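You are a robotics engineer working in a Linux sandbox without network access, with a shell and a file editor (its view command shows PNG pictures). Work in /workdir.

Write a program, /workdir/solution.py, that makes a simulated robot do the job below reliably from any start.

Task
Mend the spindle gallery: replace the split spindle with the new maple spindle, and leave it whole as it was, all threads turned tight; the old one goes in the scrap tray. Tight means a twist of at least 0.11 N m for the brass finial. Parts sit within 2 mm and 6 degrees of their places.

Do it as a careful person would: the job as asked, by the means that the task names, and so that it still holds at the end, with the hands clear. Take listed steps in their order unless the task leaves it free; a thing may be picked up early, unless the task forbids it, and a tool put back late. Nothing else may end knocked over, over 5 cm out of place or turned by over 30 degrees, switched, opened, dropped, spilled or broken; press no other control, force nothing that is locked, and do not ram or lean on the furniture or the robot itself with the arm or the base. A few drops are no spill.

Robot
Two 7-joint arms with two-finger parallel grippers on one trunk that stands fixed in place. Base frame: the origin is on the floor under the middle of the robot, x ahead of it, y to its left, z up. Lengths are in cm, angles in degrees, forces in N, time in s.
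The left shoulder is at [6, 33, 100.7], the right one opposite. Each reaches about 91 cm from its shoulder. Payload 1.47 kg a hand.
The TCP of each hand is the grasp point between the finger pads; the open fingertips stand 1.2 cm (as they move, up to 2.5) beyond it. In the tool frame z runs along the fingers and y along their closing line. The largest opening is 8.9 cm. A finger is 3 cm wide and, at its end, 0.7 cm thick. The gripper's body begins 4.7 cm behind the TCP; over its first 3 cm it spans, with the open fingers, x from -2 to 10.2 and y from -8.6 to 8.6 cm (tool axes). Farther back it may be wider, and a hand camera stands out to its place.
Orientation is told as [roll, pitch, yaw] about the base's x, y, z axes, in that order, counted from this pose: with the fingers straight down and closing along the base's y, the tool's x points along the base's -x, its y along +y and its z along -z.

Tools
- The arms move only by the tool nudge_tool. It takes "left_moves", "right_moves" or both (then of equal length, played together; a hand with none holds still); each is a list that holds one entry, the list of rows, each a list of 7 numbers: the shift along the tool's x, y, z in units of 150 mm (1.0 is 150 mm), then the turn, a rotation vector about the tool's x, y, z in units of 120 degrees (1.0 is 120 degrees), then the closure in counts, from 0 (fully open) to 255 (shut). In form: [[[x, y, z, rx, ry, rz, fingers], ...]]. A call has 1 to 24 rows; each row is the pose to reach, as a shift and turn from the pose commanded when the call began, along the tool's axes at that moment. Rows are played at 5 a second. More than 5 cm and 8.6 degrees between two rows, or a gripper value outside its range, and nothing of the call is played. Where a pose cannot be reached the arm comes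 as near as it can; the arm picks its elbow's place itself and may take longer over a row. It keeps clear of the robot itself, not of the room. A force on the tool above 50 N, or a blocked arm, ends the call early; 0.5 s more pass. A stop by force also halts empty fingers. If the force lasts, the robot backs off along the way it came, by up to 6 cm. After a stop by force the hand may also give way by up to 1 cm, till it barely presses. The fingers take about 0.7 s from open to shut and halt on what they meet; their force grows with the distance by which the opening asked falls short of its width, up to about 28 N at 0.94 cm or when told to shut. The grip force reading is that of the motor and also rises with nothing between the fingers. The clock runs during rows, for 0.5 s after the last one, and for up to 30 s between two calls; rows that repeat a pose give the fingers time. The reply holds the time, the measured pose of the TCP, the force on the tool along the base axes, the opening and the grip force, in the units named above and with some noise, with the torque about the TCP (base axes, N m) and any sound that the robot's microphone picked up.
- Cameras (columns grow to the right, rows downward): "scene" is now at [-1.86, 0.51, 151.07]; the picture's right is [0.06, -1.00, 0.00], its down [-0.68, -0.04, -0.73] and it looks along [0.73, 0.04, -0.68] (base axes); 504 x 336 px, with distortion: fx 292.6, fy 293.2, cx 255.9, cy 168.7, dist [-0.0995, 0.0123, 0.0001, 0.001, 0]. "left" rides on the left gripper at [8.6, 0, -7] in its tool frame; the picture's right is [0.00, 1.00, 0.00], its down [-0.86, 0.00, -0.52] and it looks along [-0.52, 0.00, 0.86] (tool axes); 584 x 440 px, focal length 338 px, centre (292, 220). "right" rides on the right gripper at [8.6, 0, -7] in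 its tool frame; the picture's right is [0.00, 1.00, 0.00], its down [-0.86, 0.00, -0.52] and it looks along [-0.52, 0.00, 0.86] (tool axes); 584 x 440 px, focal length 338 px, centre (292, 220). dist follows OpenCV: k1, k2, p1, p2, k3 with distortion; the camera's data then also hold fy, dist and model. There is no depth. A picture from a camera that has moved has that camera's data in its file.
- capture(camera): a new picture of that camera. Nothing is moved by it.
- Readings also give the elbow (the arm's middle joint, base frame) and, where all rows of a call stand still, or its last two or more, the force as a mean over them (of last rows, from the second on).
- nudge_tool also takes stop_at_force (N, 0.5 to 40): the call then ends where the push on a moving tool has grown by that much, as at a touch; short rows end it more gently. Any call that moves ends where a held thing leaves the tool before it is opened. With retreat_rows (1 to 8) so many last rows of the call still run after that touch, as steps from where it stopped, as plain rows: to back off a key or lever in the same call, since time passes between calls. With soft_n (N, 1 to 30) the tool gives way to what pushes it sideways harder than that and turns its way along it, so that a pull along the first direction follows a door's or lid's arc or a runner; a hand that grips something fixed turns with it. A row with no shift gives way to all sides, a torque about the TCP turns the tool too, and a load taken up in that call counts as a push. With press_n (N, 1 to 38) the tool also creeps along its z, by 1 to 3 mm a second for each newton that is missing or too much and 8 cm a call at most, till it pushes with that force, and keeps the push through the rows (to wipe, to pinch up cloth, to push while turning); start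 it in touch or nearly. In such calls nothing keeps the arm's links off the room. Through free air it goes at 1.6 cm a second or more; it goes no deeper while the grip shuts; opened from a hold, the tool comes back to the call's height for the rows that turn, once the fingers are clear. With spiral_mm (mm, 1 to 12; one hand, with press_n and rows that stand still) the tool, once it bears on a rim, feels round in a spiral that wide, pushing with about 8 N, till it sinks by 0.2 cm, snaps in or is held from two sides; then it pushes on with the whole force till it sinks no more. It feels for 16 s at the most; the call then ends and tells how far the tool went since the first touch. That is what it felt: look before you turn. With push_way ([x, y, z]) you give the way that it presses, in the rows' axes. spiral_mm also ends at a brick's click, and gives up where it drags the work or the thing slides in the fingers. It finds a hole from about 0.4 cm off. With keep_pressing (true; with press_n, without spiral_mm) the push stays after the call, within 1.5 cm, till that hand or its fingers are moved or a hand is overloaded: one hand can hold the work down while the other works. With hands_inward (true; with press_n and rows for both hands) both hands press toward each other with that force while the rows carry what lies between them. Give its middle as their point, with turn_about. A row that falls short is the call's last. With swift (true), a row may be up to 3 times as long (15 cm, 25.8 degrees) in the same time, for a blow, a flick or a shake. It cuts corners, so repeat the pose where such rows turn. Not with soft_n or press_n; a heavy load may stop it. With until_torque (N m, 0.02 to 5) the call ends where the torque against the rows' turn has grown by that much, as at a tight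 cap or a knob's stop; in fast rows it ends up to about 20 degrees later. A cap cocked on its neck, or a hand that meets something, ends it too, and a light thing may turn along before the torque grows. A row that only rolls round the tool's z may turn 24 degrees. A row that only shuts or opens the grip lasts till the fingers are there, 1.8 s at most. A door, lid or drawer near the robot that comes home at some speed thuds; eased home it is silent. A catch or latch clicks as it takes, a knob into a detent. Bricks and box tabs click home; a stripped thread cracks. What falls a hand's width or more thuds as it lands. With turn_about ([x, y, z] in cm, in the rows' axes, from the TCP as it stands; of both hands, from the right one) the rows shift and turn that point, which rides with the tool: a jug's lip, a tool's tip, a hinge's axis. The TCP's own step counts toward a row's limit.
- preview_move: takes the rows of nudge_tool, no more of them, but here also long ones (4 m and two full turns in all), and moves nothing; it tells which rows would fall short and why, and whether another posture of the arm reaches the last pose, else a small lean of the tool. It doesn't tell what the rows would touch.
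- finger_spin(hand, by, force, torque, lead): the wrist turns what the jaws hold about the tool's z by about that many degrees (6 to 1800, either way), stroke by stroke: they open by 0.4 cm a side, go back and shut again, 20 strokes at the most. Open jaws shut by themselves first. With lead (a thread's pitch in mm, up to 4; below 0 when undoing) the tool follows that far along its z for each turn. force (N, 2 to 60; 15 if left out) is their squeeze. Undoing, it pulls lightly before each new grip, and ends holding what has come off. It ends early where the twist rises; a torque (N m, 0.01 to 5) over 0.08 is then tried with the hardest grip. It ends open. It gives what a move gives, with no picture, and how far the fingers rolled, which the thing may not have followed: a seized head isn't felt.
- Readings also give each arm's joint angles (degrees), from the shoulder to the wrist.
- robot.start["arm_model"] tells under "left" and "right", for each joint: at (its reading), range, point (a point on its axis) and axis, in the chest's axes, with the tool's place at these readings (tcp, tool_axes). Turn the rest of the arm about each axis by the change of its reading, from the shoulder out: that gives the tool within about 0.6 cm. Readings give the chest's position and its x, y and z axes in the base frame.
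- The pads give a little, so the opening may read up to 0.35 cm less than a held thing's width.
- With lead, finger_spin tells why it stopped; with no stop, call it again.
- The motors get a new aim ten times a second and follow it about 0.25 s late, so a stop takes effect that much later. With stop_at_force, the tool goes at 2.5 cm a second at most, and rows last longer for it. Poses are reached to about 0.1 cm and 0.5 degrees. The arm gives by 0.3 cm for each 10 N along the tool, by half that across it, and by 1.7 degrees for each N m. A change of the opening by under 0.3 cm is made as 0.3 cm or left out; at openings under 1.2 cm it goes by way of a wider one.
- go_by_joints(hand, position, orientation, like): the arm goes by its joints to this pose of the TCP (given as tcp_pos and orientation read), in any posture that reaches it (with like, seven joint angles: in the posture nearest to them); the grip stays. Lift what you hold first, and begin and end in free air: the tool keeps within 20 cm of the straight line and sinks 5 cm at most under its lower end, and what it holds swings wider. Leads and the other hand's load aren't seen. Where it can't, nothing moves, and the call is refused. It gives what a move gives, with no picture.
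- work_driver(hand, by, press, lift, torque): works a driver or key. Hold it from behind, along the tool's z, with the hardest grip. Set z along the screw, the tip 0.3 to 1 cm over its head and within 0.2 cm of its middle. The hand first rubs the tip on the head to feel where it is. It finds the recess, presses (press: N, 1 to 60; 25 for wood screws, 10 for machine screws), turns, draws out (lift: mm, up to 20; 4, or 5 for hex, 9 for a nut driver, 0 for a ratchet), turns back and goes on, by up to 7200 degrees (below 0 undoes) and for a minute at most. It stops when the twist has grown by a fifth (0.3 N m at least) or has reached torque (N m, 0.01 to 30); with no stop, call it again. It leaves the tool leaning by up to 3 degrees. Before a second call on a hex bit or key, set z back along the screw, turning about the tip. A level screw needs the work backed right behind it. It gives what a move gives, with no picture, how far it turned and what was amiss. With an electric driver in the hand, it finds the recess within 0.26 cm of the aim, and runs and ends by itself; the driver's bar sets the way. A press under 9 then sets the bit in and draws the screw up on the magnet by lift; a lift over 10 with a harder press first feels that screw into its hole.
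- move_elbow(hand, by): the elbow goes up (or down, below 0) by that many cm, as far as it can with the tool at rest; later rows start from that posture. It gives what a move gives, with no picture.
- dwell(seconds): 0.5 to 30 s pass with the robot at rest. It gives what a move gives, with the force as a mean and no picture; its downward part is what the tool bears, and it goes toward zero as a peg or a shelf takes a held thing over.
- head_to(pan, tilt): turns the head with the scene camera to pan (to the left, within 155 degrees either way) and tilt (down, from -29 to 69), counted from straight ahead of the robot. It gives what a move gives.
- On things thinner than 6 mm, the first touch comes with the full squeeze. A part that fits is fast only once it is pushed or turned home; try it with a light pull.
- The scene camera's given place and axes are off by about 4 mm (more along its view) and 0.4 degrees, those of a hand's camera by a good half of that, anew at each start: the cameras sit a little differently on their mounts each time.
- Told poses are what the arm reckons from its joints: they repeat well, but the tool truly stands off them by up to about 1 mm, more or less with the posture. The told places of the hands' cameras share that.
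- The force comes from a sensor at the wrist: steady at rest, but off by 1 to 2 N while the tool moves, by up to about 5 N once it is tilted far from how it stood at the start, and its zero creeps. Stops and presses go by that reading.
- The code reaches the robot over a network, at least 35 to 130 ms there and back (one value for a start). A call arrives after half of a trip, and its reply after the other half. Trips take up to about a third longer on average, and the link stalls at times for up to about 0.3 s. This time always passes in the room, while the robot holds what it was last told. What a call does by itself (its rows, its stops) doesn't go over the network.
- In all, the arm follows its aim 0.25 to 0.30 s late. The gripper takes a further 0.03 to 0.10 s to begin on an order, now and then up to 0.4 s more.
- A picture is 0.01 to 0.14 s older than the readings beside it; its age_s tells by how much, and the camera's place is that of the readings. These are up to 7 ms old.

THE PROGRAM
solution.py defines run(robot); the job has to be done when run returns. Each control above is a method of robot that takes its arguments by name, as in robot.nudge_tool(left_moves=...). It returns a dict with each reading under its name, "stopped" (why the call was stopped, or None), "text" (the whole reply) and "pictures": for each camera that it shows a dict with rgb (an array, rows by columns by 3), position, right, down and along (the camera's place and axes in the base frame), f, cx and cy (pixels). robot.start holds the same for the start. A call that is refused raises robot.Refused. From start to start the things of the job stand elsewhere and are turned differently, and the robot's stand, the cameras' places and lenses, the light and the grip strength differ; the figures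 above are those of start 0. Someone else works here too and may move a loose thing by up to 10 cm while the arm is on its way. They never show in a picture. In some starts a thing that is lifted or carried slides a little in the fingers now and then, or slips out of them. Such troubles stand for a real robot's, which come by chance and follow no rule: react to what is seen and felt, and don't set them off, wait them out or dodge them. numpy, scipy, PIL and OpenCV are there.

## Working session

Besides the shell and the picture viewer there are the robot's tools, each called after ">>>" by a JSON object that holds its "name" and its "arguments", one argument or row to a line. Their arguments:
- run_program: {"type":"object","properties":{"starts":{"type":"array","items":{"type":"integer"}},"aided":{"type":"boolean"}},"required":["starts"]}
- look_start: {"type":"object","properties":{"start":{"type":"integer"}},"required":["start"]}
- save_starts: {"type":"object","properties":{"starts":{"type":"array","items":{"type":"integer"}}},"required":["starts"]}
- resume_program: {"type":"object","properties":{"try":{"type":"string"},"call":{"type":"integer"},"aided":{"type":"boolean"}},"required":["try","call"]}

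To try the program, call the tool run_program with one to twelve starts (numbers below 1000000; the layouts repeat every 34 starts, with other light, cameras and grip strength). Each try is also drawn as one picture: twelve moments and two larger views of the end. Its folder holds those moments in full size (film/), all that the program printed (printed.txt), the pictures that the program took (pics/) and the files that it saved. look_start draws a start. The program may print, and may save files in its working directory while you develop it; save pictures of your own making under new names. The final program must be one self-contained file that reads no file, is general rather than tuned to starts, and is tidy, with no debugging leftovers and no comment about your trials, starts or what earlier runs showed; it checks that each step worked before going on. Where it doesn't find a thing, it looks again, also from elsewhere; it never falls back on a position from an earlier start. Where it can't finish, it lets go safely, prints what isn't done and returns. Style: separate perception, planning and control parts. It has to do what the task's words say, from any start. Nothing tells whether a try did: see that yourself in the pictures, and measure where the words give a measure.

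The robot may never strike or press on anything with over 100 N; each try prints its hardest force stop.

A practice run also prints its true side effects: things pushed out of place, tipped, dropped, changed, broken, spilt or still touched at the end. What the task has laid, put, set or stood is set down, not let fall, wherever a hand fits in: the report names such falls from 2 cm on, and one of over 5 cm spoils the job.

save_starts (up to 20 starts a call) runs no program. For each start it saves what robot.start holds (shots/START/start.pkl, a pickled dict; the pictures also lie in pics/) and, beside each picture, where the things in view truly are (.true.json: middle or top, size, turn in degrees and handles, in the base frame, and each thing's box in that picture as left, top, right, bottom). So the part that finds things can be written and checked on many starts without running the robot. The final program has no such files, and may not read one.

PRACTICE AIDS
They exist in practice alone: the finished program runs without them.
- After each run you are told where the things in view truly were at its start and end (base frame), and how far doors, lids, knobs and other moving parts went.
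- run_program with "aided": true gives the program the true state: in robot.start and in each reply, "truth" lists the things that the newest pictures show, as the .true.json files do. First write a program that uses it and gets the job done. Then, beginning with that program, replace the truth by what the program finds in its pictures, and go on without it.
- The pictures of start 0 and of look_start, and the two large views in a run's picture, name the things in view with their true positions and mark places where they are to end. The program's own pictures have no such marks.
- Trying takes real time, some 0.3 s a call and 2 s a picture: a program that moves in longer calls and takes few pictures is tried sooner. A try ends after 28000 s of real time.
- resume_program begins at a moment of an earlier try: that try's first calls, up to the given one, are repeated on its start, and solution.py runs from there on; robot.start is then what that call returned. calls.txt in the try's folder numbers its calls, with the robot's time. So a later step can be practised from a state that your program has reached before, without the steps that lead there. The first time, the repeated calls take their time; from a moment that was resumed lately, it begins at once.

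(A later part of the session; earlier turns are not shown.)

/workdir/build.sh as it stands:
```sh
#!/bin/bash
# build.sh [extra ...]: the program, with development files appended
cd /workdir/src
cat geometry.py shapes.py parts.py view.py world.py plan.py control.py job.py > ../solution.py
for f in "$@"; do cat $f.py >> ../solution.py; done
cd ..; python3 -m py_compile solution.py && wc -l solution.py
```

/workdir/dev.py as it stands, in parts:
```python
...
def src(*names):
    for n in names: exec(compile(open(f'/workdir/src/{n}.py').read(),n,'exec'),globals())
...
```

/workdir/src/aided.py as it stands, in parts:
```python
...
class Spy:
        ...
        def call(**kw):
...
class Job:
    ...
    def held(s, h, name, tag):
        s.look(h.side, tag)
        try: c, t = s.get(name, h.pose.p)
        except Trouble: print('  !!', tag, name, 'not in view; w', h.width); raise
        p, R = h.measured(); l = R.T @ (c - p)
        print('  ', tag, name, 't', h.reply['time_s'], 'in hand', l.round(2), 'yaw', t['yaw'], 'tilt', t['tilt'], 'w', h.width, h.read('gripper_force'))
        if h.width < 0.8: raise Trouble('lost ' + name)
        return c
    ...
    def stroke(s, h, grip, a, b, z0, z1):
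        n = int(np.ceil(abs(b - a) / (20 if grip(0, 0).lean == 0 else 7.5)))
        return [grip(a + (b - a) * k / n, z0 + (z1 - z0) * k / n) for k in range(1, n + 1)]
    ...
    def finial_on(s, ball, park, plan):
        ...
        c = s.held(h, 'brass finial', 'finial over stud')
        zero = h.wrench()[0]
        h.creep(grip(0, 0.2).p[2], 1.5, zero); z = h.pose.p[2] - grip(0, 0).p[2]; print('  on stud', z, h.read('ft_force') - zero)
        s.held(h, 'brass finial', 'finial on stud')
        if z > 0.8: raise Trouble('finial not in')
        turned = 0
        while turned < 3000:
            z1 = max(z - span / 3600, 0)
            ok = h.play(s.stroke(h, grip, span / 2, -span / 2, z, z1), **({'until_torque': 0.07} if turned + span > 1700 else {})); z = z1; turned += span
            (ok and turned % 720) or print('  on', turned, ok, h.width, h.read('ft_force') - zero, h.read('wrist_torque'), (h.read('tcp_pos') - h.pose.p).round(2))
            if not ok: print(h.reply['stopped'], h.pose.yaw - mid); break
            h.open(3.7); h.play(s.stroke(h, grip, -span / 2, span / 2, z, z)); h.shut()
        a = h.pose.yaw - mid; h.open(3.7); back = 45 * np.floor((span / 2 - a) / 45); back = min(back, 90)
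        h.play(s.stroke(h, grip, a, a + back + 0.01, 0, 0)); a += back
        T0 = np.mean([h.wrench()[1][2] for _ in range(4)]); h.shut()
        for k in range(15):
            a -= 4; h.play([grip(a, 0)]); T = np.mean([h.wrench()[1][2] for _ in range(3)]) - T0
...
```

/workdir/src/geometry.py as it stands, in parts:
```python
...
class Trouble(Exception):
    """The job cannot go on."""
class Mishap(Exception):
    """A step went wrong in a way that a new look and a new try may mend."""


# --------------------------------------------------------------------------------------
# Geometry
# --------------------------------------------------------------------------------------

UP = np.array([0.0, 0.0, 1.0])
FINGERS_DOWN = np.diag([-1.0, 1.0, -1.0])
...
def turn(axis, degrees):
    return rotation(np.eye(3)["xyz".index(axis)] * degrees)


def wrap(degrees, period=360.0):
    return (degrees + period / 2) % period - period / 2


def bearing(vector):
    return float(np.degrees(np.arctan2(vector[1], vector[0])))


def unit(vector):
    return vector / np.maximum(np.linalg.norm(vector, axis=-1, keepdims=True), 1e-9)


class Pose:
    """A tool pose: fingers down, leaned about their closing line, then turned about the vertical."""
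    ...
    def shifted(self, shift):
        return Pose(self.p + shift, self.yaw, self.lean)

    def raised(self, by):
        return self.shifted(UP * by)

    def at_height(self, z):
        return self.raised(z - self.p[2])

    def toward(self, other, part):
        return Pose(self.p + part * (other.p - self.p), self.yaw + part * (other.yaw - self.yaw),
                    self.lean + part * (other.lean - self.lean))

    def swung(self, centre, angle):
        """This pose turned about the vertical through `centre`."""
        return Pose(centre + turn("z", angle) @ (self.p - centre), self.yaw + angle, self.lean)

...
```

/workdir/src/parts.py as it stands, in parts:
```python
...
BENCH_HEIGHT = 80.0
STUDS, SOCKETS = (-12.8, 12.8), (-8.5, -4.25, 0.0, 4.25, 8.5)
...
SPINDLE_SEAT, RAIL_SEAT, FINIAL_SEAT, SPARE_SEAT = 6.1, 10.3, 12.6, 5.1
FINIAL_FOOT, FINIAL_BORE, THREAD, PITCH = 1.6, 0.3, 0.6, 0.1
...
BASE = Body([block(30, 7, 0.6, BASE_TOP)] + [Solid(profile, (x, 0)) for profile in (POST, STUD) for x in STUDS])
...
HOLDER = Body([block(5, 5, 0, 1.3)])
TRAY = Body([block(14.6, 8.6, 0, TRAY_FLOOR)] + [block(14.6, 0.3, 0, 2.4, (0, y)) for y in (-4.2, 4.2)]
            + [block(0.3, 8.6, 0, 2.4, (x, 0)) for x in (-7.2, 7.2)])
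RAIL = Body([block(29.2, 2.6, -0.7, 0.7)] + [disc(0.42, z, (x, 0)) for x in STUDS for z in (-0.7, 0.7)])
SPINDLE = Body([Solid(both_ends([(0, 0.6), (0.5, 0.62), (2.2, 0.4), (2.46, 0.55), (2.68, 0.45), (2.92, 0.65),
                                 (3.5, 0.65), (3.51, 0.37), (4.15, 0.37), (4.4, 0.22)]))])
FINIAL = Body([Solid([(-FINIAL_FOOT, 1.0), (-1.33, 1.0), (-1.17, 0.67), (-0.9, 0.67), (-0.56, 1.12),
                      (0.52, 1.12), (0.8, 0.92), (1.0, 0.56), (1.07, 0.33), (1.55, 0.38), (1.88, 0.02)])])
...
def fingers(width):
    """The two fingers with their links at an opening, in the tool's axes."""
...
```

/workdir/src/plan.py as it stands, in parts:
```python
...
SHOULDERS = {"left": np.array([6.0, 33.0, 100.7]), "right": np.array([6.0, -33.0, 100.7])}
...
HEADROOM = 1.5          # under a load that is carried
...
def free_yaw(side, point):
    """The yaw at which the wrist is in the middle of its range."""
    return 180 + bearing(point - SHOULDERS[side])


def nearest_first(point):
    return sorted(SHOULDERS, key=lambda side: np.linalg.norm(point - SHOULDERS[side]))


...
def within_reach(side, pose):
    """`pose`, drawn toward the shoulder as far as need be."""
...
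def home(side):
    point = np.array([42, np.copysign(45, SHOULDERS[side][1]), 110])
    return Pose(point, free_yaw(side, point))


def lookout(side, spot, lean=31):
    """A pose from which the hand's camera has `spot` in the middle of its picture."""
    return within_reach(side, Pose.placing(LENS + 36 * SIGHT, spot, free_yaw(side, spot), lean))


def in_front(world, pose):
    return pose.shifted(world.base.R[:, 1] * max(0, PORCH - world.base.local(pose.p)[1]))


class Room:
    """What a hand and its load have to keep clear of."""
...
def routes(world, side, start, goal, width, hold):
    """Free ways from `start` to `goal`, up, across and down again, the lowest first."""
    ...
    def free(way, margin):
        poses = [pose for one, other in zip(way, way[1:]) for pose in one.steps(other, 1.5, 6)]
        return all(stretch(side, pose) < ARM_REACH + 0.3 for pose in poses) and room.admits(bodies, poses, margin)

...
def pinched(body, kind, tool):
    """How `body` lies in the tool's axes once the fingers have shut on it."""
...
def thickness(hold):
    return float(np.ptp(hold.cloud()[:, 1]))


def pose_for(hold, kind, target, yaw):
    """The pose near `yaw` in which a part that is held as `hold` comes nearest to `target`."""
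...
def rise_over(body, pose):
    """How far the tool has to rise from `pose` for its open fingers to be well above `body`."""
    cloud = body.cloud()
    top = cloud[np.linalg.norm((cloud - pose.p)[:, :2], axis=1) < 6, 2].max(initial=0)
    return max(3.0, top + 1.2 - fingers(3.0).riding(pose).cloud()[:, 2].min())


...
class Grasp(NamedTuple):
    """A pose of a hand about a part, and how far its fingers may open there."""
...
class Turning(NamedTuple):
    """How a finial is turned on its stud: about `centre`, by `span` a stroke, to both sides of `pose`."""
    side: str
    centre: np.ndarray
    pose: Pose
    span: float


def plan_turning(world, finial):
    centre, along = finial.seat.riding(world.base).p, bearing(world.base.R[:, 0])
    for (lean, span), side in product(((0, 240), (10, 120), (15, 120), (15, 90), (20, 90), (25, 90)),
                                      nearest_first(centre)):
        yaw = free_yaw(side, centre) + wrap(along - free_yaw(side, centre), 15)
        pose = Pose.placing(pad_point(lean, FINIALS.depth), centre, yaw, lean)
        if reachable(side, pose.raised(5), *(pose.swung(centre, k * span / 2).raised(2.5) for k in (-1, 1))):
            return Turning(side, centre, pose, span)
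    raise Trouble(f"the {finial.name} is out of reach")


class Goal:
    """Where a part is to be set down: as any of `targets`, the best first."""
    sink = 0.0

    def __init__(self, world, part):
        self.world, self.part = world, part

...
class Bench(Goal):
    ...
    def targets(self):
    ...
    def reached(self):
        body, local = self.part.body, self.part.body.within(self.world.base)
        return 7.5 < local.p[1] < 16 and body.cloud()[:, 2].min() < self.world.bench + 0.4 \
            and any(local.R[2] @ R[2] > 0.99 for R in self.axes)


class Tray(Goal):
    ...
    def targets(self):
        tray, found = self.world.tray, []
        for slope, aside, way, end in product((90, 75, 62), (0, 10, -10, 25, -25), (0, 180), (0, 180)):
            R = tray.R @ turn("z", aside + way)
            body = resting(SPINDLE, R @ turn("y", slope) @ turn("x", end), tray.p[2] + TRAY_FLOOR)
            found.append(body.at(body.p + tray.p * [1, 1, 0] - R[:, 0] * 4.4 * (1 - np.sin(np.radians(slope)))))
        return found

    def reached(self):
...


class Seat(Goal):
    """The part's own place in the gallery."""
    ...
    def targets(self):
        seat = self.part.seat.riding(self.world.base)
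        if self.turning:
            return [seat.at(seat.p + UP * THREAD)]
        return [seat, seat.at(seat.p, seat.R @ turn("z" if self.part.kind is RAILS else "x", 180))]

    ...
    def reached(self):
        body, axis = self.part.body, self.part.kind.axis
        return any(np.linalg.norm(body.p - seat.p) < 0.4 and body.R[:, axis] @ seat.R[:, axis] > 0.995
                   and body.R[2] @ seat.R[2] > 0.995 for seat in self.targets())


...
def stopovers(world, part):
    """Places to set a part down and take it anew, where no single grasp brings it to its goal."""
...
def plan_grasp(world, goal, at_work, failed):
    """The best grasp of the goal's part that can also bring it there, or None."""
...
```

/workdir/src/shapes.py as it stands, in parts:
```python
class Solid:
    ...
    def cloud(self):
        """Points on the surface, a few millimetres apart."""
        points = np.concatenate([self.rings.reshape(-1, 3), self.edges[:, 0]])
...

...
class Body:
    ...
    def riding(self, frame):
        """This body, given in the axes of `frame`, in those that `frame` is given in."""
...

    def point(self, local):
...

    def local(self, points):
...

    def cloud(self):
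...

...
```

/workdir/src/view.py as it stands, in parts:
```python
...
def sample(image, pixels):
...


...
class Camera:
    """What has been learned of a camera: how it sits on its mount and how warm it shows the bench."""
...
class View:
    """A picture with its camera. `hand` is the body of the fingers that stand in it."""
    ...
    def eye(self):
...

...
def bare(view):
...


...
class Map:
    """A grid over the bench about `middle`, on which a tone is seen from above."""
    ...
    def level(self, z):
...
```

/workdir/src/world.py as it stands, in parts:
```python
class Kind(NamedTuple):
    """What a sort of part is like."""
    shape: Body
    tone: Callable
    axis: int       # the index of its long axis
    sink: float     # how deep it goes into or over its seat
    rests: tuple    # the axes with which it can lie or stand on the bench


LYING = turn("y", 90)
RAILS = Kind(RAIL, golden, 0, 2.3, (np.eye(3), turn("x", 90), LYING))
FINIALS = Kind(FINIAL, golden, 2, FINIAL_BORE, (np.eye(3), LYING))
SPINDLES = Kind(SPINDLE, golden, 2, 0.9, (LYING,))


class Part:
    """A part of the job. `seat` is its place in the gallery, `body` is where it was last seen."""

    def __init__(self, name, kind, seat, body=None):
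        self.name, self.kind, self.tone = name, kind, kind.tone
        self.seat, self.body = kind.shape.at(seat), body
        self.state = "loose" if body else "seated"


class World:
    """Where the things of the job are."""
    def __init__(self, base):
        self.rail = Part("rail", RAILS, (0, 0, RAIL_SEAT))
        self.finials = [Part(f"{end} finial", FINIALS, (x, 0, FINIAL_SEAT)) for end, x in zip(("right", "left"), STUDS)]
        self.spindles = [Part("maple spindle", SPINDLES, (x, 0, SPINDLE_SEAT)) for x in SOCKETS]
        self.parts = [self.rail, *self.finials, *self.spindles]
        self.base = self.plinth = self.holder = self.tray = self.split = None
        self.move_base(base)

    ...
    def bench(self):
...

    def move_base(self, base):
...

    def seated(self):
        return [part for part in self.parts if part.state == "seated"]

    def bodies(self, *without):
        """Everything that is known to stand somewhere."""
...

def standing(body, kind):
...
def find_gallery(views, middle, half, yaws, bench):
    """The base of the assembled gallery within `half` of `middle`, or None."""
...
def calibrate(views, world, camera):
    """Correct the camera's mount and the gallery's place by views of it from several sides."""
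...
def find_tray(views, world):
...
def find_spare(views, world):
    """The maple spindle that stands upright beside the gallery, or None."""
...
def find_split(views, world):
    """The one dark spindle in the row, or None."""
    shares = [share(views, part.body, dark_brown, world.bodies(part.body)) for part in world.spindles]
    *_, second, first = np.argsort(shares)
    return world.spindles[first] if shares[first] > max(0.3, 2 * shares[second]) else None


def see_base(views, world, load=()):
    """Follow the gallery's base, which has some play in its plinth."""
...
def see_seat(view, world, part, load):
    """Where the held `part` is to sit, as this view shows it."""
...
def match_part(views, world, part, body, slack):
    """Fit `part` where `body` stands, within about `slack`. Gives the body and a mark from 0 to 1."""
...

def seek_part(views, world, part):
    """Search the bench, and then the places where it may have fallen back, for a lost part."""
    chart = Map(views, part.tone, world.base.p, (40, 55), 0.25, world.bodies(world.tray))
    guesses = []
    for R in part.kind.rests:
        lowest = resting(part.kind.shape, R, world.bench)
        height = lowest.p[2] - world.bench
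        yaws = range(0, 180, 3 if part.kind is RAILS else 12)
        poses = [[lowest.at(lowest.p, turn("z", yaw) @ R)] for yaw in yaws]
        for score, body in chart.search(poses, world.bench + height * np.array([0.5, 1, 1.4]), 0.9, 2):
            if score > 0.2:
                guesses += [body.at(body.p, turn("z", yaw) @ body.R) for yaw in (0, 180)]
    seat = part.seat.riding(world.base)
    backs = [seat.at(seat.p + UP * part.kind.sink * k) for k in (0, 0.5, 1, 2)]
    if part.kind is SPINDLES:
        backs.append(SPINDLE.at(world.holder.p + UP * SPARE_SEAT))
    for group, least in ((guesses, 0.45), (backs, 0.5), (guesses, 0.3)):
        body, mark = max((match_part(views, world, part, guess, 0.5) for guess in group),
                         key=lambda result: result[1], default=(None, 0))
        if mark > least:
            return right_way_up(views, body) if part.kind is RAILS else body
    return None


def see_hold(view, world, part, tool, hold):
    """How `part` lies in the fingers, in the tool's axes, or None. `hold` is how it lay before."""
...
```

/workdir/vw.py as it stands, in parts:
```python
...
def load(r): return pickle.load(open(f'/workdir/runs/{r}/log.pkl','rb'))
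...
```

```bash
cd /workdir && cat > src/control.py <<'EOF'


# --------------------------------------------------------------------------------------
# Control
# --------------------------------------------------------------------------------------

SHUT, WIDEST, MAX_ROWS = 255, 8.6, 24
HOME_JOINTS = [-18.0, 15.0, 0.0, 100.0, 0.0, 65.0, 0.0]


class Hand:
    """One arm with its gripper. `pose` is the pose that it was last sent to."""

    def __init__(self, robot, side):
        self.robot, self.side, self.reply, self.closure = robot, side, robot.start, 0
        self.take_measured_pose()

    def read(self, name):
        return np.array(self.reply[f"{self.side}_{name}"], float)

    @property
    def width(self):
        return float(self.read("width"))

    @property
    def tool(self):
        """The fingers as they are measured to stand."""
        R = Rotation.from_euler("xyz", self.read("orientation"), degrees=True).as_matrix() @ FINGERS_DOWN
        return fingers(round(self.width, 1)).at(self.read("tcp_pos"), R)

    def take_measured_pose(self):
        tool = self.origin = self.tool
        middle = free_yaw(self.side, tool.p)
        self.pose = Pose(tool.p, middle + wrap(bearing(tool.R[:, 1]) - 90 - middle),
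                         np.degrees(np.arctan2(tool.R[2, 0], -tool.R[2, 2])))

    def moves(self, poses):
        """`poses` as the rows of a call."""
        rows, before = [], np.zeros(3)
        for pose in poses:
            angles = Rotation.from_matrix(self.origin.R.T @ pose.R).as_rotvec(degrees=True)
            before = min(angles, angles - 360 * unit(angles), key=lambda way: np.linalg.norm(way - before))
            rows.append([*((pose.p - self.origin.p) @ self.origin.R / 15).tolist(), *(before / 120).tolist(),
                         self.closure])
        return {f"{self.side}_moves": [rows]}

    def can_follow(self, way):
        poses = [pose for one, other in zip([self.pose, *way], way) for pose in one.steps(other, 15, 30)]
        poses = poses[::-1][::len(poses) // MAX_ROWS + 1][::-1]
        return "fall short" not in self.robot.preview_move(**self.moves(poses))["text"]

    def play(self, poses, **options):
        """Go through `poses`, one a row. False where the twist that `until_torque` asks for ends it."""
        for first in range(0, len(poses), MAX_ROWS):
            rows = poses[first:first + MAX_ROWS]
            self.reply = self.robot.nudge_tool(**self.moves(rows), **options)
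            self.pose = self.origin = rows[-1]
            if self.reply["stopped"]:
                self.take_measured_pose()
                if "until_torque" in options and "torque" in self.reply["stopped"]:
                    return False
                raise Mishap(self.reply["stopped"].split(";")[0])
        return True

    def line(self, goal, step=3.0, **options):
        """Go straight to `goal`, gently at both ends, and check that the tool has come there."""
        poses = self.pose.steps(goal, step, 7.5)
        if len(poses) > 2:
            poses = [self.pose.toward(poses[0], 0.4), *poses[:-1], poses[-2].toward(goal, 0.7), goal]
        self.play(poses, **options)
        if np.linalg.norm(self.tool.p - goal.p) > 0.7 or np.abs(self.tool.R - goal.R).max() > 0.06:
            self.take_measured_pose()
            raise Mishap("the arm fell short")

    def settle(self, goal, **options):
        """Go to `goal` in free air, and take out what the arm reads itself to be off."""
        self.line(goal, **options)
        for _ in range(4):
            if (np.abs(self.tool.p - goal.p) < [0.055, 0.055, 0.1]).all() and np.abs(self.tool.R - goal.R).max() < 0.005:
                break
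            self.origin = self.tool
            self.play([goal])

    def unfold(self, goal):
        """Go to `goal` by the joints, into the posture with the elbow up."""
        angles = Rotation.from_matrix(goal.R @ FINGERS_DOWN).as_euler("xyz", degrees=True)
        self.reply = self.robot.go_by_joints(hand=self.side, position=goal.p.tolist(),
                                             orientation=angles.tolist(), like=HOME_JOINTS)
        self.wrench()
        self.take_measured_pose()

    def open(self, width):
        closure = int(np.clip(round((WIDEST - width) * 30.4), 0, SHUT))
        if closure != self.closure:
            self.closure = closure
            self.play([self.pose])

    def shut(self):
        self.closure = SHUT
        self.play([self.pose])

    def wrench(self):
        """The force and the torque on the tool at rest, in one row."""
        self.reply = self.robot.dwell(seconds=0.5)
        return np.r_[self.read("mean force"), self.read("wrist_torque")]

    def creep(self, by, limit, zero, step=0.1):
        """Step up or down. False where the force against that grows beyond `limit`."""
        for pose in self.pose.steps(self.pose.raised(by), step, 1):
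            self.play([pose])
            against = -np.sign(by)
            if against * (self.read("ft_force")[2] - zero[2]) > limit and against * (self.wrench() - zero)[2] > limit:
                return False
        return True

    def feel_down(self, by, limit):
        """Step down, giving way to what pushes sideways, till the load is borne or caught at one end."""
        zero, start, borne = self.wrench(), self.pose, 0
        force, torque = np.zeros((2, 3))
        while self.pose.p[2] > start.p[2] - by and borne < 4:
            step, twist = np.zeros(3), 0.0
            if np.hypot(*force[:2]) > 1.2 and np.hypot(*(self.pose.p - start.p)[:2]) < 0.3:
                step = 0.05 * unit(force * [1, 1, 0])
            if abs(torque[2]) > 0.15 and abs(self.pose.yaw - start.yaw) < 1.5:
                twist = np.copysign(0.3, torque[2])
            if force[2] > limit or abs(torque @ self.pose.R[:, 1]) > 0.15:
                borne += 1
                if not step.any() and not twist:
                    break
            else:
                step[2] = -0.1
            self.play([self.pose.shifted(step).swung(self.pose.p, twist)])
            force, torque = np.split(self.wrench() - zero, 2)


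class Arms:
    """Both hands with the cameras. One hand is at work at a time; `hold` is how its `load` lies in it."""

    def __init__(self, robot):
        self.robot = robot
        self.hands = {side: Hand(robot, side) for side in SHOULDERS}
        self.cameras = {name: Camera() for name in ("scene", *SHOULDERS)}
        self.hand = self.hands["left"]
        self.world = self.load = self.hold = None

    def use(self, side):
        if side != self.hand.side:
            self.travel(home(self.hand.side))
            self.hand = self.hands[side]
        return self.hand

    def travel(self, goal):
        """Bring the hand and its load to `goal` by the lowest free way; the last descent stops at a touch."""
        hand = self.hand
        for way in islice(routes(self.world, hand.side, hand.pose, goal, hand.width, self.hold), 0, 12, 2):
            if hand.can_follow(way):
                break
        else:
            raise Blocked("no free way for the hand")
        for pose in way:
            if np.linalg.norm(pose.p - hand.pose.p) > 0.01 or not np.allclose(pose.R, hand.pose.R, atol=0.001):
                low = pose.p[2] < min(hand.pose.p[2] - 1, self.world.bench + FINIAL_SEAT)
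                hand.line(pose, 2.0 if self.load else 3.0, **({"stop_at_force": 6} if low else {}))

    def look(self):
        side = self.hand.side
        return View(self.robot.capture(camera=side)["pictures"][side], self.cameras[side], self.hand.tool)

    def look_at(self, spot, side=None, lean=31):
        """A view of `spot` from above, by the hand at work unless that is too far away."""
        side = side or self.hand.side
        if np.linalg.norm((spot - SHOULDERS[side])[:2]) > 80:
            side = nearest_first(spot)[0]
        self.use(side)
        self.travel(lookout(side, spot, lean))
        self.hand.open(WIDEST)
        return self.look()

    def look_from_head(self, direction=None):
        if direction:
            self.robot.head_to(pan=direction[0], tilt=direction[1])
        return View(self.robot.capture(camera="scene")["pictures"]["scene"], self.cameras["scene"])

    def holding(self):
        return self.load is not None and abs(self.hand.width - thickness(self.hold)) < 0.45

    def pinch(self, part, hold):
        """Shut the fingers on `part` and check them by their opening."""
        self.hand.shut()
        self.load, self.hold, part.state = part, hold, "held"
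        if not self.holding():
            raise Mishap(f"the fingers did not close on the {part.name}")

    def check_hold(self):
        """See how the load lies in the fingers now. Gives the view."""
        view = self.look()
        if not self.holding():
            raise Mishap(f"the {self.load.name} is not in the fingers")
        seen = see_hold(view, self.world, self.load, self.hand.tool, self.hold)
        if seen:
            self.hold = pinched(seen.riding(self.hand.pose), self.load.kind, self.hand.pose)
        return view

    def let_go(self, opening, state):
        """Open the fingers and take the hand up from the part."""
        hand, part = self.hand, self.load
        part.body, part.state = self.hold.riding(hand.tool), state
        self.load = self.hold = None
        hand.open(opening)
        hand.line(within_reach(hand.side, hand.pose.raised(rise_over(part.body, hand.pose))), 1.5)

    def recover(self):
        """After a mishap, bring the hand into free air. What it cannot lift freely, it lets go."""
        hand = self.hand
        zero = hand.wrench()
        if self.holding() and hand.creep(self.load.kind.sink + 0.5, 3, zero, 0.3):
            return
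        if self.load:
            self.let_go(hand.width + 1.0, "lost")
        else:
            if hand.closure == SHUT:
                hand.open(hand.width + 1.0)
            hand.line(within_reach(hand.side, hand.pose.raised(5)), stop_at_force=10)
EOF
cat > src/job.py <<'EOF'


# --------------------------------------------------------------------------------------
# The job
# --------------------------------------------------------------------------------------

TRIES = 14
TIGHT = 0.12            # the twist that a finial has to stand, a little over what is asked
THREAD_ANGLE = 360 * THREAD / PITCH
SEARCH_OFFSETS = [np.zeros(3), np.zeros(3)] + [turn("z", 135 * k) @ [0.13 + 0.01 * k, 0, 0] for k in range(8)]


class Job(Arms):

    def steps(self):
        """The steps of the job, each as its name and what does it."""
        def move(parts, goal):
            return lambda: [self.bring(part, goal) for part in parts(self.world)]

        return [("find the gallery, the new spindle and the tray", self.survey),
                ("take off the finials", move(lambda world: world.finials, parking)),
                ("take off the rail", move(lambda world: [world.rail], parking)),
                ("lay the split spindle in the tray", move(lambda world: [world.split], Tray)),
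                ("set in the new spindle", self.fill_row),
                ("put the rail back", move(lambda world: [world.rail], Seat)),
                ("screw both finials on tight", move(lambda world: world.finials[::-1], Seat)),
                ("check the whole", self.inspect)]

    # Finding things

    def survey(self):
        for hand in self.hands.values():
            hand.unfold(home(hand.side))
        world = self.world = World(self.spot_gallery())
        views = self.study("left", world.finials[1]) + self.study("right", world.finials[0])
        spare = None
        for x, y in ((0, 16), (-26, 10), (26, 10), (0, -4), (-26, -4), (26, -4), (None, None)):
            world.tray = world.tray or find_tray(views, world)
            spare = spare or find_spare(views, world)
            split = find_split(views, world)
            if world.tray and spare and split:
                world.add_spare(spare, split)
                world.chart = Map(views, bare, world.base.p, (36, 52), 0.5, world.bodies())
                return
            if x is not None:
                views.append(self.look_at(world.base.point((x, y, 0))))
        raise Trouble("the tray, the new spindle or the split one is not to be seen")

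    def spot_gallery(self):
        """The gallery's base as the head sees it, or failing that a hand."""
        def views():
            for direction in (None, (0, 45), (25, 45), (-25, 45)):
                yield self.look_from_head(direction)
            for side, hand in self.hands.items():
                self.hand = hand
                hand.line(lookout(side, np.array([52, SHOULDERS[side][1] / 3, BENCH_HEIGHT + 8])))
                view = self.look()
                hand.line(home(side))
                yield view

        for view in views():
            base = find_gallery([view], (62, 0), (32, 55), range(0, 180, 6), BENCH_HEIGHT)
            if base:
                return base
        raise Trouble("the gallery is not to be seen")

    def study(self, side, finial):
        """Look at one end of the gallery with one hand, and learn how its camera sits. Gives the views."""
        world, overviews = self.world, []
        for y in (13, 6, 18):
            overviews.append(self.look_at(world.base.point((finial.seat.p[0], y, 0)), side))
            yaws = bearing(world.base.R[:, 0]) + np.arange(-4, 5, 2)
            base = find_gallery(overviews[-1:], world.base.p, (20, 25), yaws, world.bench)
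            if base and not any(camera.mount.any() for camera in self.cameras.values()):
                world.move_base(base)
            views, above = list(overviews), finial.body.p + UP * 5.8
            for angle in (90, 0, -90):
                self.travel(within_reach(side, Pose(above, free_yaw(side, above) + angle)))
                views.append(self.look())
            if calibrate(views, world, self.cameras[side]):
                return views
        raise Trouble(f"the {side} hand's camera does not make out the gallery")

    def find(self, part):
        """Look for a lost part: first about where it was last, then all over the bench."""
        world, views = self.world, []
        x, y, _ = world.base.local(part.body.p)
        for radius, spots in ((14, [(x - 5, max(y, 8)), (x + 5, max(y, 8) + 4)]),
                              (24, [(x - 12, -2), (x + 12, -2)]),
                              (60, [(-26, 12), (0, 14), (26, 12), (26, -8), (-26, -8)])):
            views += [self.look_at(world.base.point((*spot, 0))) for spot in spots]
            body = seek_part(views, world, part, radius)
            if body:
                part.body, part.state = body, "loose"
                return
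        raise Trouble(f"the {part.name} is not to be found")

    def sight(self, part, views):
        """Check that a part is about where it should be, and note just where."""
        body, mark = match_part(views, self.world, part, part.body, 0.4)
        if mark < 0.35:
            part.state = "lost"
            raise Mishap(f"the {part.name} is not where it was")
        if part.state == "loose":
            part.body = body

    # Moving parts

    def bring(self, part, goal_for):
        """Bring a part to its goal, whatever has to be found, set down or taken anew on the way."""
        blocked, grasp = [], None
        for _ in range(TRIES):
            try:
                if part.state == "lost":
                    self.find(part)
                goal, grasp = goal_for(self.world, part), None
                if part.state != "held" and goal.reached():
                    if isinstance(goal, Seat):
                        self.world.seat(part)
                    return
                goals = [goal, *stopovers(self.world, part)]
                if part.kind is FINIALS and part.state != "held" and on_stud(self.world, part):
                    self.unscrew(part)
                elif part.state != "held":
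                    grasp = next(filter(None, (plan_grasp(self.world, goal, self.hand.side, blocked)
                                               for goal in goals)), None)
                    self.take(part, grasp)
                    grasp = None
                self.put(goals)
            except Mishap as mishap:
                self.note(part, mishap)
                if isinstance(mishap, Blocked) and grasp:
                    blocked.append(grasp)
                self.back_off()
        raise Trouble(f"the {part.name} could not be brought to its place")

    def note(self, part, mishap):
        print(f"With the {part.name}: {mishap}. Trying again.")

    def back_off(self):
        for _ in range(3):
            try:
                return self.recover()
            except Mishap:
                continue
        raise Trouble("the hand does not come free")

    def approach(self, part, grasp):
        """Bring the open fingers about a part, looking at it on the way. Gives how it will be held."""
        hand, pose = self.use(grasp.side), grasp.pose
        hold = pinched(part.body, part.kind, pose)
        hand.open(grasp.opening)
        self.travel(pose.raised(rise_over(part.body, pose)))
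        for height in (None, 0.0):
            view = self.look()
            if part.state == "seated":
                see_base([view], self.world)
            else:
                self.sight(part, [view])
            target = part.body
            pose = pose_for(hold, part.kind, target, pose.yaw)
            if height is None:
                hand.line(pose.at_height(hand.pose.p[2]))
                try:
                    hand.settle(pose, stop_at_force=5)
                except Mishap:
                    part.state = "lost"
                    raise
                if part.state == "seated":
                    break
            else:
                hand.settle(pose)
        return hold

    def take(self, part, grasp):
        if grasp is None:
            raise Trouble(f"the {part.name} cannot be taken where it lies")
        hold = self.approach(part, grasp)
        zero = self.hand.wrench()
        self.pinch(part, hold)
        if not self.hand.creep(part.kind.sink + 0.1, 3, zero, 0.25):
            raise Mishap("it sticks")
        self.hand.line(self.hand.pose.raised(HEADROOM - 0.1), 1.0)

    def put(self, goals):
        """Bring the load to the first of `goals` that it can come to as it is held."""
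        self.check_hold()
        room = Room(self.world)
        for goal in goals:
            placement = goal.placement(room, self.hand.side, self.hold)
            if placement:
                return self.insert(goal, *placement) if isinstance(goal, Seat) else self.set_down(goal, *placement)
        raise Trouble(f"there is no place for the {self.load.name}")

    def hover(self, target, grasp, height):
        """Bring the load to `height` over `target`. Gives the pose in which it would be there."""
        pose = pose_for(self.hold, self.load.kind, target, grasp.pose.yaw)
        if abs(pose.lean - grasp.pose.lean) > 10:
            raise Mishap("it has turned in the fingers")
        self.travel(pose.raised(height))
        return pose

    def set_down(self, goal, target, grasp):
        hand, part = self.hand, self.load
        self.hover(target, grasp, HEADROOM + 0.5)
        self.check_hold()
        self.hover(target, grasp, HEADROOM)
        if hand.creep(-HEADROOM - 0.6, 1.5, hand.wrench(), 0.15):
            raise Mishap("nothing bears it there")
        if isinstance(goal, Tray):
            self.let_go(grasp.opening, "lost")
        else:
            self.let_go(grasp.opening, "loose")
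            self.sight(part, [self.look()])

    def insert(self, goal, target, grasp):
        """Feel the load into its seat, a little to another side each time that it does not go in."""
        hand, part, world = self.hand, self.load, self.world
        for count, offset in enumerate(SEARCH_OFFSETS):
            if part.kind is SPINDLES and count % 3 < 2 - bool(count // 3):
                self.travel(in_front(world, grasp.pose.raised(goal.sink + HEADROOM)))
                self.check_hold()
            self.hover(target, grasp, goal.sink + HEADROOM)
            view = self.look() if part.kind is SPINDLES else self.check_hold()
            seat = target.at(see_seat(view, world, part, self.hold.riding(hand.tool)).p)
            seat = seat.at(seat.p, turn("z", wrap(bearing(world.base.R[:, 0]) - bearing(seat.R[:, 0]), 180)) @ seat.R)
            pose = pose_for(self.hold, part.kind, seat, grasp.pose.yaw).shifted(offset)
            hand.settle(pose.raised(goal.sink + 0.8))
            zero = hand.wrench()
            hand.feel_down(goal.sink + 1.3, 2.5)
            above = hand.pose.p[2] - pose.p[2]
            if part.kind is FINIALS and above < goal.sink + 0.2 and self.thread_takes(zero):
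                return self.screw_down(part, goal.turning)
            if part.kind is not FINIALS and above < 0.3:
                self.let_go(grasp.opening, "seated")
                world.seat(part)
                return self.sight(part, [self.look()])
            if not hand.creep(goal.sink + 0.3 - above + 0.5, 3, zero, 0.3):
                raise Mishap("it sticks")
        raise Mishap("it does not go in")

    # Turning finials

    def regrip(self, turning, angle, height):
        """Open the fingers, swing them round the finial to `angle` and shut them again."""
        hand = self.hand
        hand.open(3.7)
        now = hand.pose.yaw - turning.pose.yaw
        if not np.allclose(hand.pose.p, turning.at(now, height).p, atol=0.12):
            hand.line(turning.at(now, height))
        hand.play(turning.arc(now, angle, height, height))
        hand.shut()
        if abs(hand.width - thickness(FINIAL)) > 0.3:
            raise Mishap("the fingers did not close on it")

    def unscrew(self, finial):
        """Turn a finial off its stud; a light pull tells when it is free."""
        turning = plan_turning(self.world, finial)
        height = float(np.clip(finial.body.p[2] - turning.centre[2], 0, THREAD))
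        turned = 0 if finial.state == "seated" else THREAD_ANGLE
        finial.body = finial.body.at(turning.centre + UP * height, np.eye(3))
        hold = self.approach(finial, Grasp(turning.side, turning.at(0, height), 4.3))
        hand, half = self.hand, turning.span / 2
        turning = turning.about(finial.body.p)
        finial.state, finial.tight = "lost", False
        zero = hand.wrench()
        for _ in range(int((THREAD_ANGLE + 900) / turning.span)):
            self.regrip(turning, -half, height)
            risen = min(height + turning.span * PITCH / 360, THREAD + 0.05)
            hand.play(turning.arc(-half, half, height, risen))
            height, turned = risen, turned + turning.span
            if turned >= THREAD_ANGLE:
                self.load, self.hold, finial.state = finial, hold, "held"
                if hand.creep(FINIAL_BORE + 0.5, 2.2, zero):
                    return hand.line(hand.pose.raised(HEADROOM - 0.5))
                hand.line(turning.at(half, height))
                self.load, self.hold, finial.state = None, None, "lost"
        raise Trouble(f"the {finial.name} does not come off")

    def thread_takes(self, zero):
        """Give the held finial a first turn on its stud, and try it with a light pull."""
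        hand = self.hand
        first = Turning(hand.side, self.hold.riding(hand.pose).p, hand.pose, 90)
        hand.play(first.arc(0, -90, 0, -0.03))
        start = hand.pose
        if hand.creep(0.6, 2.2, zero):
            return False
        hand.line(start)
        return True

    def screw_down(self, finial, turning):
        """Turn a finial down to the rail, tighten it as hard as the pads can and check the twist."""
        hand, half = self.hand, turning.span / 2
        turning = turning.about(self.hold.riding(hand.pose).p)
        finial.body, finial.state = finial.seat.riding(self.world.base), "lost"
        self.load = self.hold = None
        for turned in np.arange(90, THREAD_ANGLE + 900, turning.span):
            high, low = np.maximum(THREAD - (turned + np.array([0, turning.span])) * PITCH / 360, 0)
            self.regrip(turning, half, high)
            if not hand.play(turning.arc(half, -half, high, low), **({"until_torque": 0.07} if low < 0.12 else {})):
                break
        for count in range(10):
            self.regrip(turning, 45, 0)
            if not hand.play(turning.arc(45, -45, 0, 0, 4), **({"until_torque": TIGHT} if count >= 4 else {})):
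                finial.tight = True
                break
        hand.open(4.3)
        hand.line(turning.at(hand.pose.yaw - turning.pose.yaw, 0))
        hand.play(turning.arc(hand.pose.yaw - turning.pose.yaw, 0, 0, 0))
        hand.line(turning.at(0, 4.4), 1.5)
        self.world.seat(finial)
        self.sight(finial, [self.look()])
        if not finial.tight:
            raise Mishap("it does not come tight")

    # Checks

    def check(self, parts, views):
        """Mark those of `parts` as lost that do not show in their places."""
        for part in parts:
            try:
                self.sight(part, views)
            except Mishap as mishap:
                self.note(part, mishap)

    def fill_row(self):
        """Set in the new spindle, and any other that is no longer in its socket."""
        world = self.world
        self.bring(world.spare, Seat)
        self.check(world.spindles, [self.look_at(world.base.point((0, 11, 0)))])
        for spindle in world.spindles:
            self.bring(spindle, Seat)

    def inspect(self):
        world = self.world
        views = [self.look_at(world.base.point((x, 12, 0))) for x in STUDS]
        see_base(views, world)
        self.check(world.parts, views)
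        self.bring(world.split, Tray)
        for part in world.parts:
            if part.state == "lost":
                self.find(part)
                if not Seat(world, part).reached():
                    raise Trouble(f"the {part.name} is not in its place")

    def stand_down(self):
        """Set down what is still held, and take the hands clear."""
        try:
            if self.load:
                self.back_off()
            if self.load:
                self.put(stopovers(self.world, self.load))
        except (Trouble, Mishap, self.robot.Refused):
            if self.load:
                self.hand.creep(-self.hand.pose.p[2] + self.world.bench, 1.5, self.hand.wrench(), 0.3)
                self.let_go(self.hand.width + 1.0, "lost")
        if self.world:
            self.travel(home(self.hand.side))


def run(robot):
    job = Job(robot)
    steps = job.steps()
    try:
        while steps:
            steps[0][1]()
            steps.pop(0)
    except (Trouble, Mishap, robot.Refused) as trouble:
        print(f"Stopped: {trouble}. Not done: {'; '.join(name for name, _ in steps)}.")
    else:
        print("The gallery is mended, its finials are tight and the split spindle lies in the tray.")
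    try:
        job.stand_down()
    except (Trouble, Mishap, robot.Refused) as trouble:
        print(f"The hand could not be taken back: {trouble}.")
EOF
python3 - <<'EOF'
import re
def sub(f,a,b):
    s=open(f).read(); assert s.count(a)==1,(f,a,s.count(a)); open(f,'w').write(s.replace(a,b))
sub('src/geometry.py','''may mend."""
''','''may mend."""


class Blocked(Mishap):
    """The hand cannot get to where it was meant to go."""
''')
W='src/world.py'
sub(W,'''    rests: tuple    # the axes with which it can lie or stand on the bench
''','''    rests: tuple    # the axes with which it can lie or stand on the bench
    lean: float     # the lean of the tool that it is best taken with
    neck: float     # how far over its middle it is taken when it stands,
    depth: float    # and how far the fingers then reach below that
    spots: tuple    # how far from its middle it can be taken when it lies, the best first
''')
sub(W,'''RAILS = Kind(RAIL, golden, 0, 2.3, (np.eye(3), turn("x", 90), LYING))
FINIALS = Kind(FINIAL, golden, 2, FINIAL_BORE, (np.eye(3), LYING))
SPINDLES = Kind(SPINDLE, golden, 2, 0.9, (LYING,))
''','''RAILS = Kind(RAIL, golden, 0, 2.3, (np.eye(3), turn("x", 90), LYING), 25, 13.0, 1.6,
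             (2.6, 0, -2.6, 5.5, -5.5, 13.2, -13.2))
FINIALS = Kind(FINIAL, golden, 2, THREAD + FINIAL_BORE, (np.eye(3), LYING), 0, 0, 1.3, (0,))
SPINDLES = Kind(SPINDLE, golden, 2, 0.9, (LYING,), 0, 2.6, 2.5, (3.2, -3.2, 0))
''')
sub(W,'''    """A part of the job. `seat` is its place in the gallery, `body` is where it was last seen."""

    def __init__(self, name, kind, seat, body=None):
        self.name, self.kind, self.tone = name, kind, kind.tone
        self.seat, self.body = kind.shape.at(seat), body
        self.state = "loose" if body else "seated"
''','''    """A part of the job, which is "seated", "loose", "held" or "lost".

    `seat` is its place in the gallery, `parking` how far along it the part is best set down,
    and `body` where it was last seen.
    """

    def __init__(self, name, kind, seat, parking=0.0):
        self.name, self.kind, self.tone, self.parking = name, kind, kind.tone, parking
        self.seat, self.body, self.state, self.tight = kind.shape.at(seat), None, "seated", False
''')
sub(W,'''        self.rail = Part("rail", RAILS, (0, 0, RAIL_SEAT))
        self.finials = [Part(f"{end} finial", FINIALS, (x, 0, FINIAL_SEAT)) for end, x in zip(("right", "left"), STUDS)]
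''','''        self.rail = Part("rail", RAILS, (0, 0, RAIL_SEAT), 6)
        self.finials = [Part("right finial", FINIALS, (STUDS[0], 0, FINIAL_SEAT), -14),
                        Part("left finial", FINIALS, (STUDS[1], 0, FINIAL_SEAT), 26)]
''')
sub(W,'''self.holder = self.tray = self.split = None
''','''self.holder = self.tray = self.split = self.spare = self.chart = None
''')
sub(W,'''    def seated(self):
''','''    def add_spare(self, body, split):
        """Note the new spindle, which stands as `body` in its holder and is to take the seat of `split`."""
        self.split, split.name, split.tone = split, "split spindle", dark_brown
        self.spare = self.spindles[self.spindles.index(split)] = Part("new spindle", SPINDLES, split.seat.p)
        self.spare.body, self.spare.state = body, "loose"
        self.parts.append(self.spare)
        self.holder = HOLDER.at(body.p - UP * SPARE_SEAT, self.base.R)

    def seat(self, part):
        part.body, part.state = part.seat.riding(self.base), "seated"

    def clutter(self, body):
        """The share of the bench under `body` that was not seen to be bare."""
        cells = (body.cloud() - self.chart.grid[0, 0])[:, None, 1::-1] / self.chart.step
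        return 1 - float(sample(self.chart.level(self.bench), cells).mean())

    def seated(self):
''')
sub(W,'''if shares[first] > max(0.3, 2 * shares[second]) else None''','''if shares[first] > shares[second] + 0.15 else None''')
sub(W,'''def seek_part(views, world, part):
    """Search the bench, and then the places where it may have fallen back, for a lost part."""
    chart = Map(views, part.tone, world.base.p, (40, 55), 0.25, world.bodies(world.tray))
''','''def seek_part(views, world, part, radius):
    """Search the bench within `radius` of its last place, and the seats that it may have fallen into, for a part."""
    half = max(radius, np.abs(part.kind.shape.cloud()).max() + radius / 2) + 4
    chart = Map(views, part.tone, part.body.p, (half, half), 0.25, world.bodies(world.tray))
''')
sub(W,'''    backs = [seat.at(seat.p + UP * part.kind.sink * k) for k in (0, 0.5, 1, 2)]''','''    backs = [seat.at(seat.p + UP * part.kind.sink * k) for k in (0, 0.5, 1)]''')
P='src/plan.py'
sub(P,'''    span: float

''','''    span: float

    def at(self, angle, height):
        return self.pose.swung(self.centre, angle).raised(height)

    def about(self, point):
        """The same about the vertical through `point`."""
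        shift = (point - self.centre) * [1, 1, 0]
        return self._replace(centre=self.centre + shift, pose=self.pose.shifted(shift))

    def arc(self, start, end, first_height, last_height, pace=20.0):
        """The rows of a stroke. Only a pure roll of the tool may go at the full pace."""
        rows = int(np.ceil(max(abs(end - start) / min(pace, 7.5 if self.pose.lean else pace), 1)))
        return [self.at(*row) for row in np.linspace((start, first_height), (end, last_height), rows + 1)[1:]]


def on_stud(world, finial):
    return standing(finial.body, FINIALS) and np.linalg.norm(finial.body.p - finial.seat.riding(world.base).p) < 1.3

''')
sub(P,'''            return [seat.at(seat.p + UP * THREAD)]''','''            return [seat]''')
sub(P,'''        body, axis = self.part.body, self.part.kind.axis
        return any(np.linalg.norm(body.p - seat.p) < 0.4 and body.R[:, axis] @ seat.R[:, axis] > 0.995
                   and body.R[2] @ seat.R[2] > 0.995 for seat in self.targets())''','''        body, axis = self.part.body, self.part.kind.axis
        return (self.part.tight or not self.turning) and any(
            np.linalg.norm(body.p - seat.p) < 0.4 and body.R[:, axis] @ seat.R[:, axis] > 0.995
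            and body.R[2] @ seat.R[2] > 0.995 for seat in self.targets())''')
EOF
cat > t_plan.py <<'EOF'
from dev import *
src('geometry','shapes','parts','view','world','plan'); from dev import *
World.clutter=lambda s,b:0
LAY=[(70,11),(65,-4),(55,11),(65,1),(65,11),(70,16),(60,6),(60,1),(65,6)]
def mk(G):
    g=np.array([*G,80.0]); w=World(BASE.at(g,turn('z',90))); w.tray=TRAY.at(g+[-3,-24.5,0]); w.add_spare(SPINDLE.at(g+[-3,23.5,5.1]),w.spindles[3]); return w
def ps(w,p): return '%s y%.0f l%.0f'%(w.base.local(p.p).round(1),p.yaw,p.lean)
def sim(w,part,goal_for,side='left',verbose=True):
    for k in range(6):
        t=time.time(); goal=goal_for(w,part)
        if goal.reached(): return side
        goals=[goal,*stopovers(w,part)]
        if part.kind is FINIALS and on_stud(w,part):
            tu=plan_turning(w,part); g=Grasp(tu.side,tu.pose,4.3); note='span %d'%tu.span
        else:
            g=next(filter(None,(plan_grasp(w,x,side,[]) for x in goals)),None); note=''
        if g is None: print('  !!',part.name,'no grasp'); return None
        side=g.side; hold=pinched(part.body,part.kind,g.pose); part.state='held'; room=Room(w)
        for i,x in enumerate(goals):
            pl=x.placement(room,side,hold)
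            if pl: break
        else: print('  !!',part.name,'no place'); return None
        a=g.pose.raised(part.kind.sink+HEADROOM); b=pl[1].pose.raised(x.sink+HEADROOM)
        way=next(routes(w,side,a,b,thickness(hold),hold),None)
        if verbose or way is None: print('  ',part.name,side,note,ps(w,g.pose),'o%.1f'%g.opening,'->',i,ps(w,pl[1].pose),'o%.1f'%pl[1].opening,'route',way and (len(way),round(way[0].p[2],1)),'%.1fs'%(time.time()-t))
        part.body=pl[0]; part.state='loose'
        if i==0:
            if goal_for is Seat: part.tight=True; w.seat(part)
            return side
    print('  !! loop'); return None
if __name__=='__main__':
  for G in [LAY[int(k)] for k in sys.argv[1:]] or LAY:
    w=mk(G); print(G); s='right'
    for part,goal in [(w.finials[0],parking),(w.finials[1],parking),(w.rail,parking),(w.split,Tray),(w.spare,Seat),(w.rail,Seat),(w.finials[1],Seat),(w.finials[0],Seat)]:
        s=sim(w,part,goal,s) or s
EOF
./build.sh && python3 t_plan.py
```

```text
1626 solution.py
(70, 11)
   right finial right span 90 [-13.    0.4  14.1] y210 l15 o4.3 -> 0 [-13.6  11.5   3.1] y90 l15 o4.2 route (3, np.float64(96.5)) 0.2s
   left finial left span 240 [12.8  0.  13.8] y165 l0 o4.3 -> 0 [26.  11.5  2.8] y270 l0 o4.2 route (3, np.float64(96.2)) 0.1s
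   rail left  [-2.5 -0.  12.7] y90 l25 o4.6 -> 0 [ 3.5 11.5  3.1] y90 l25 o4.6 route (3, np.float64(96.5)) 0.1s
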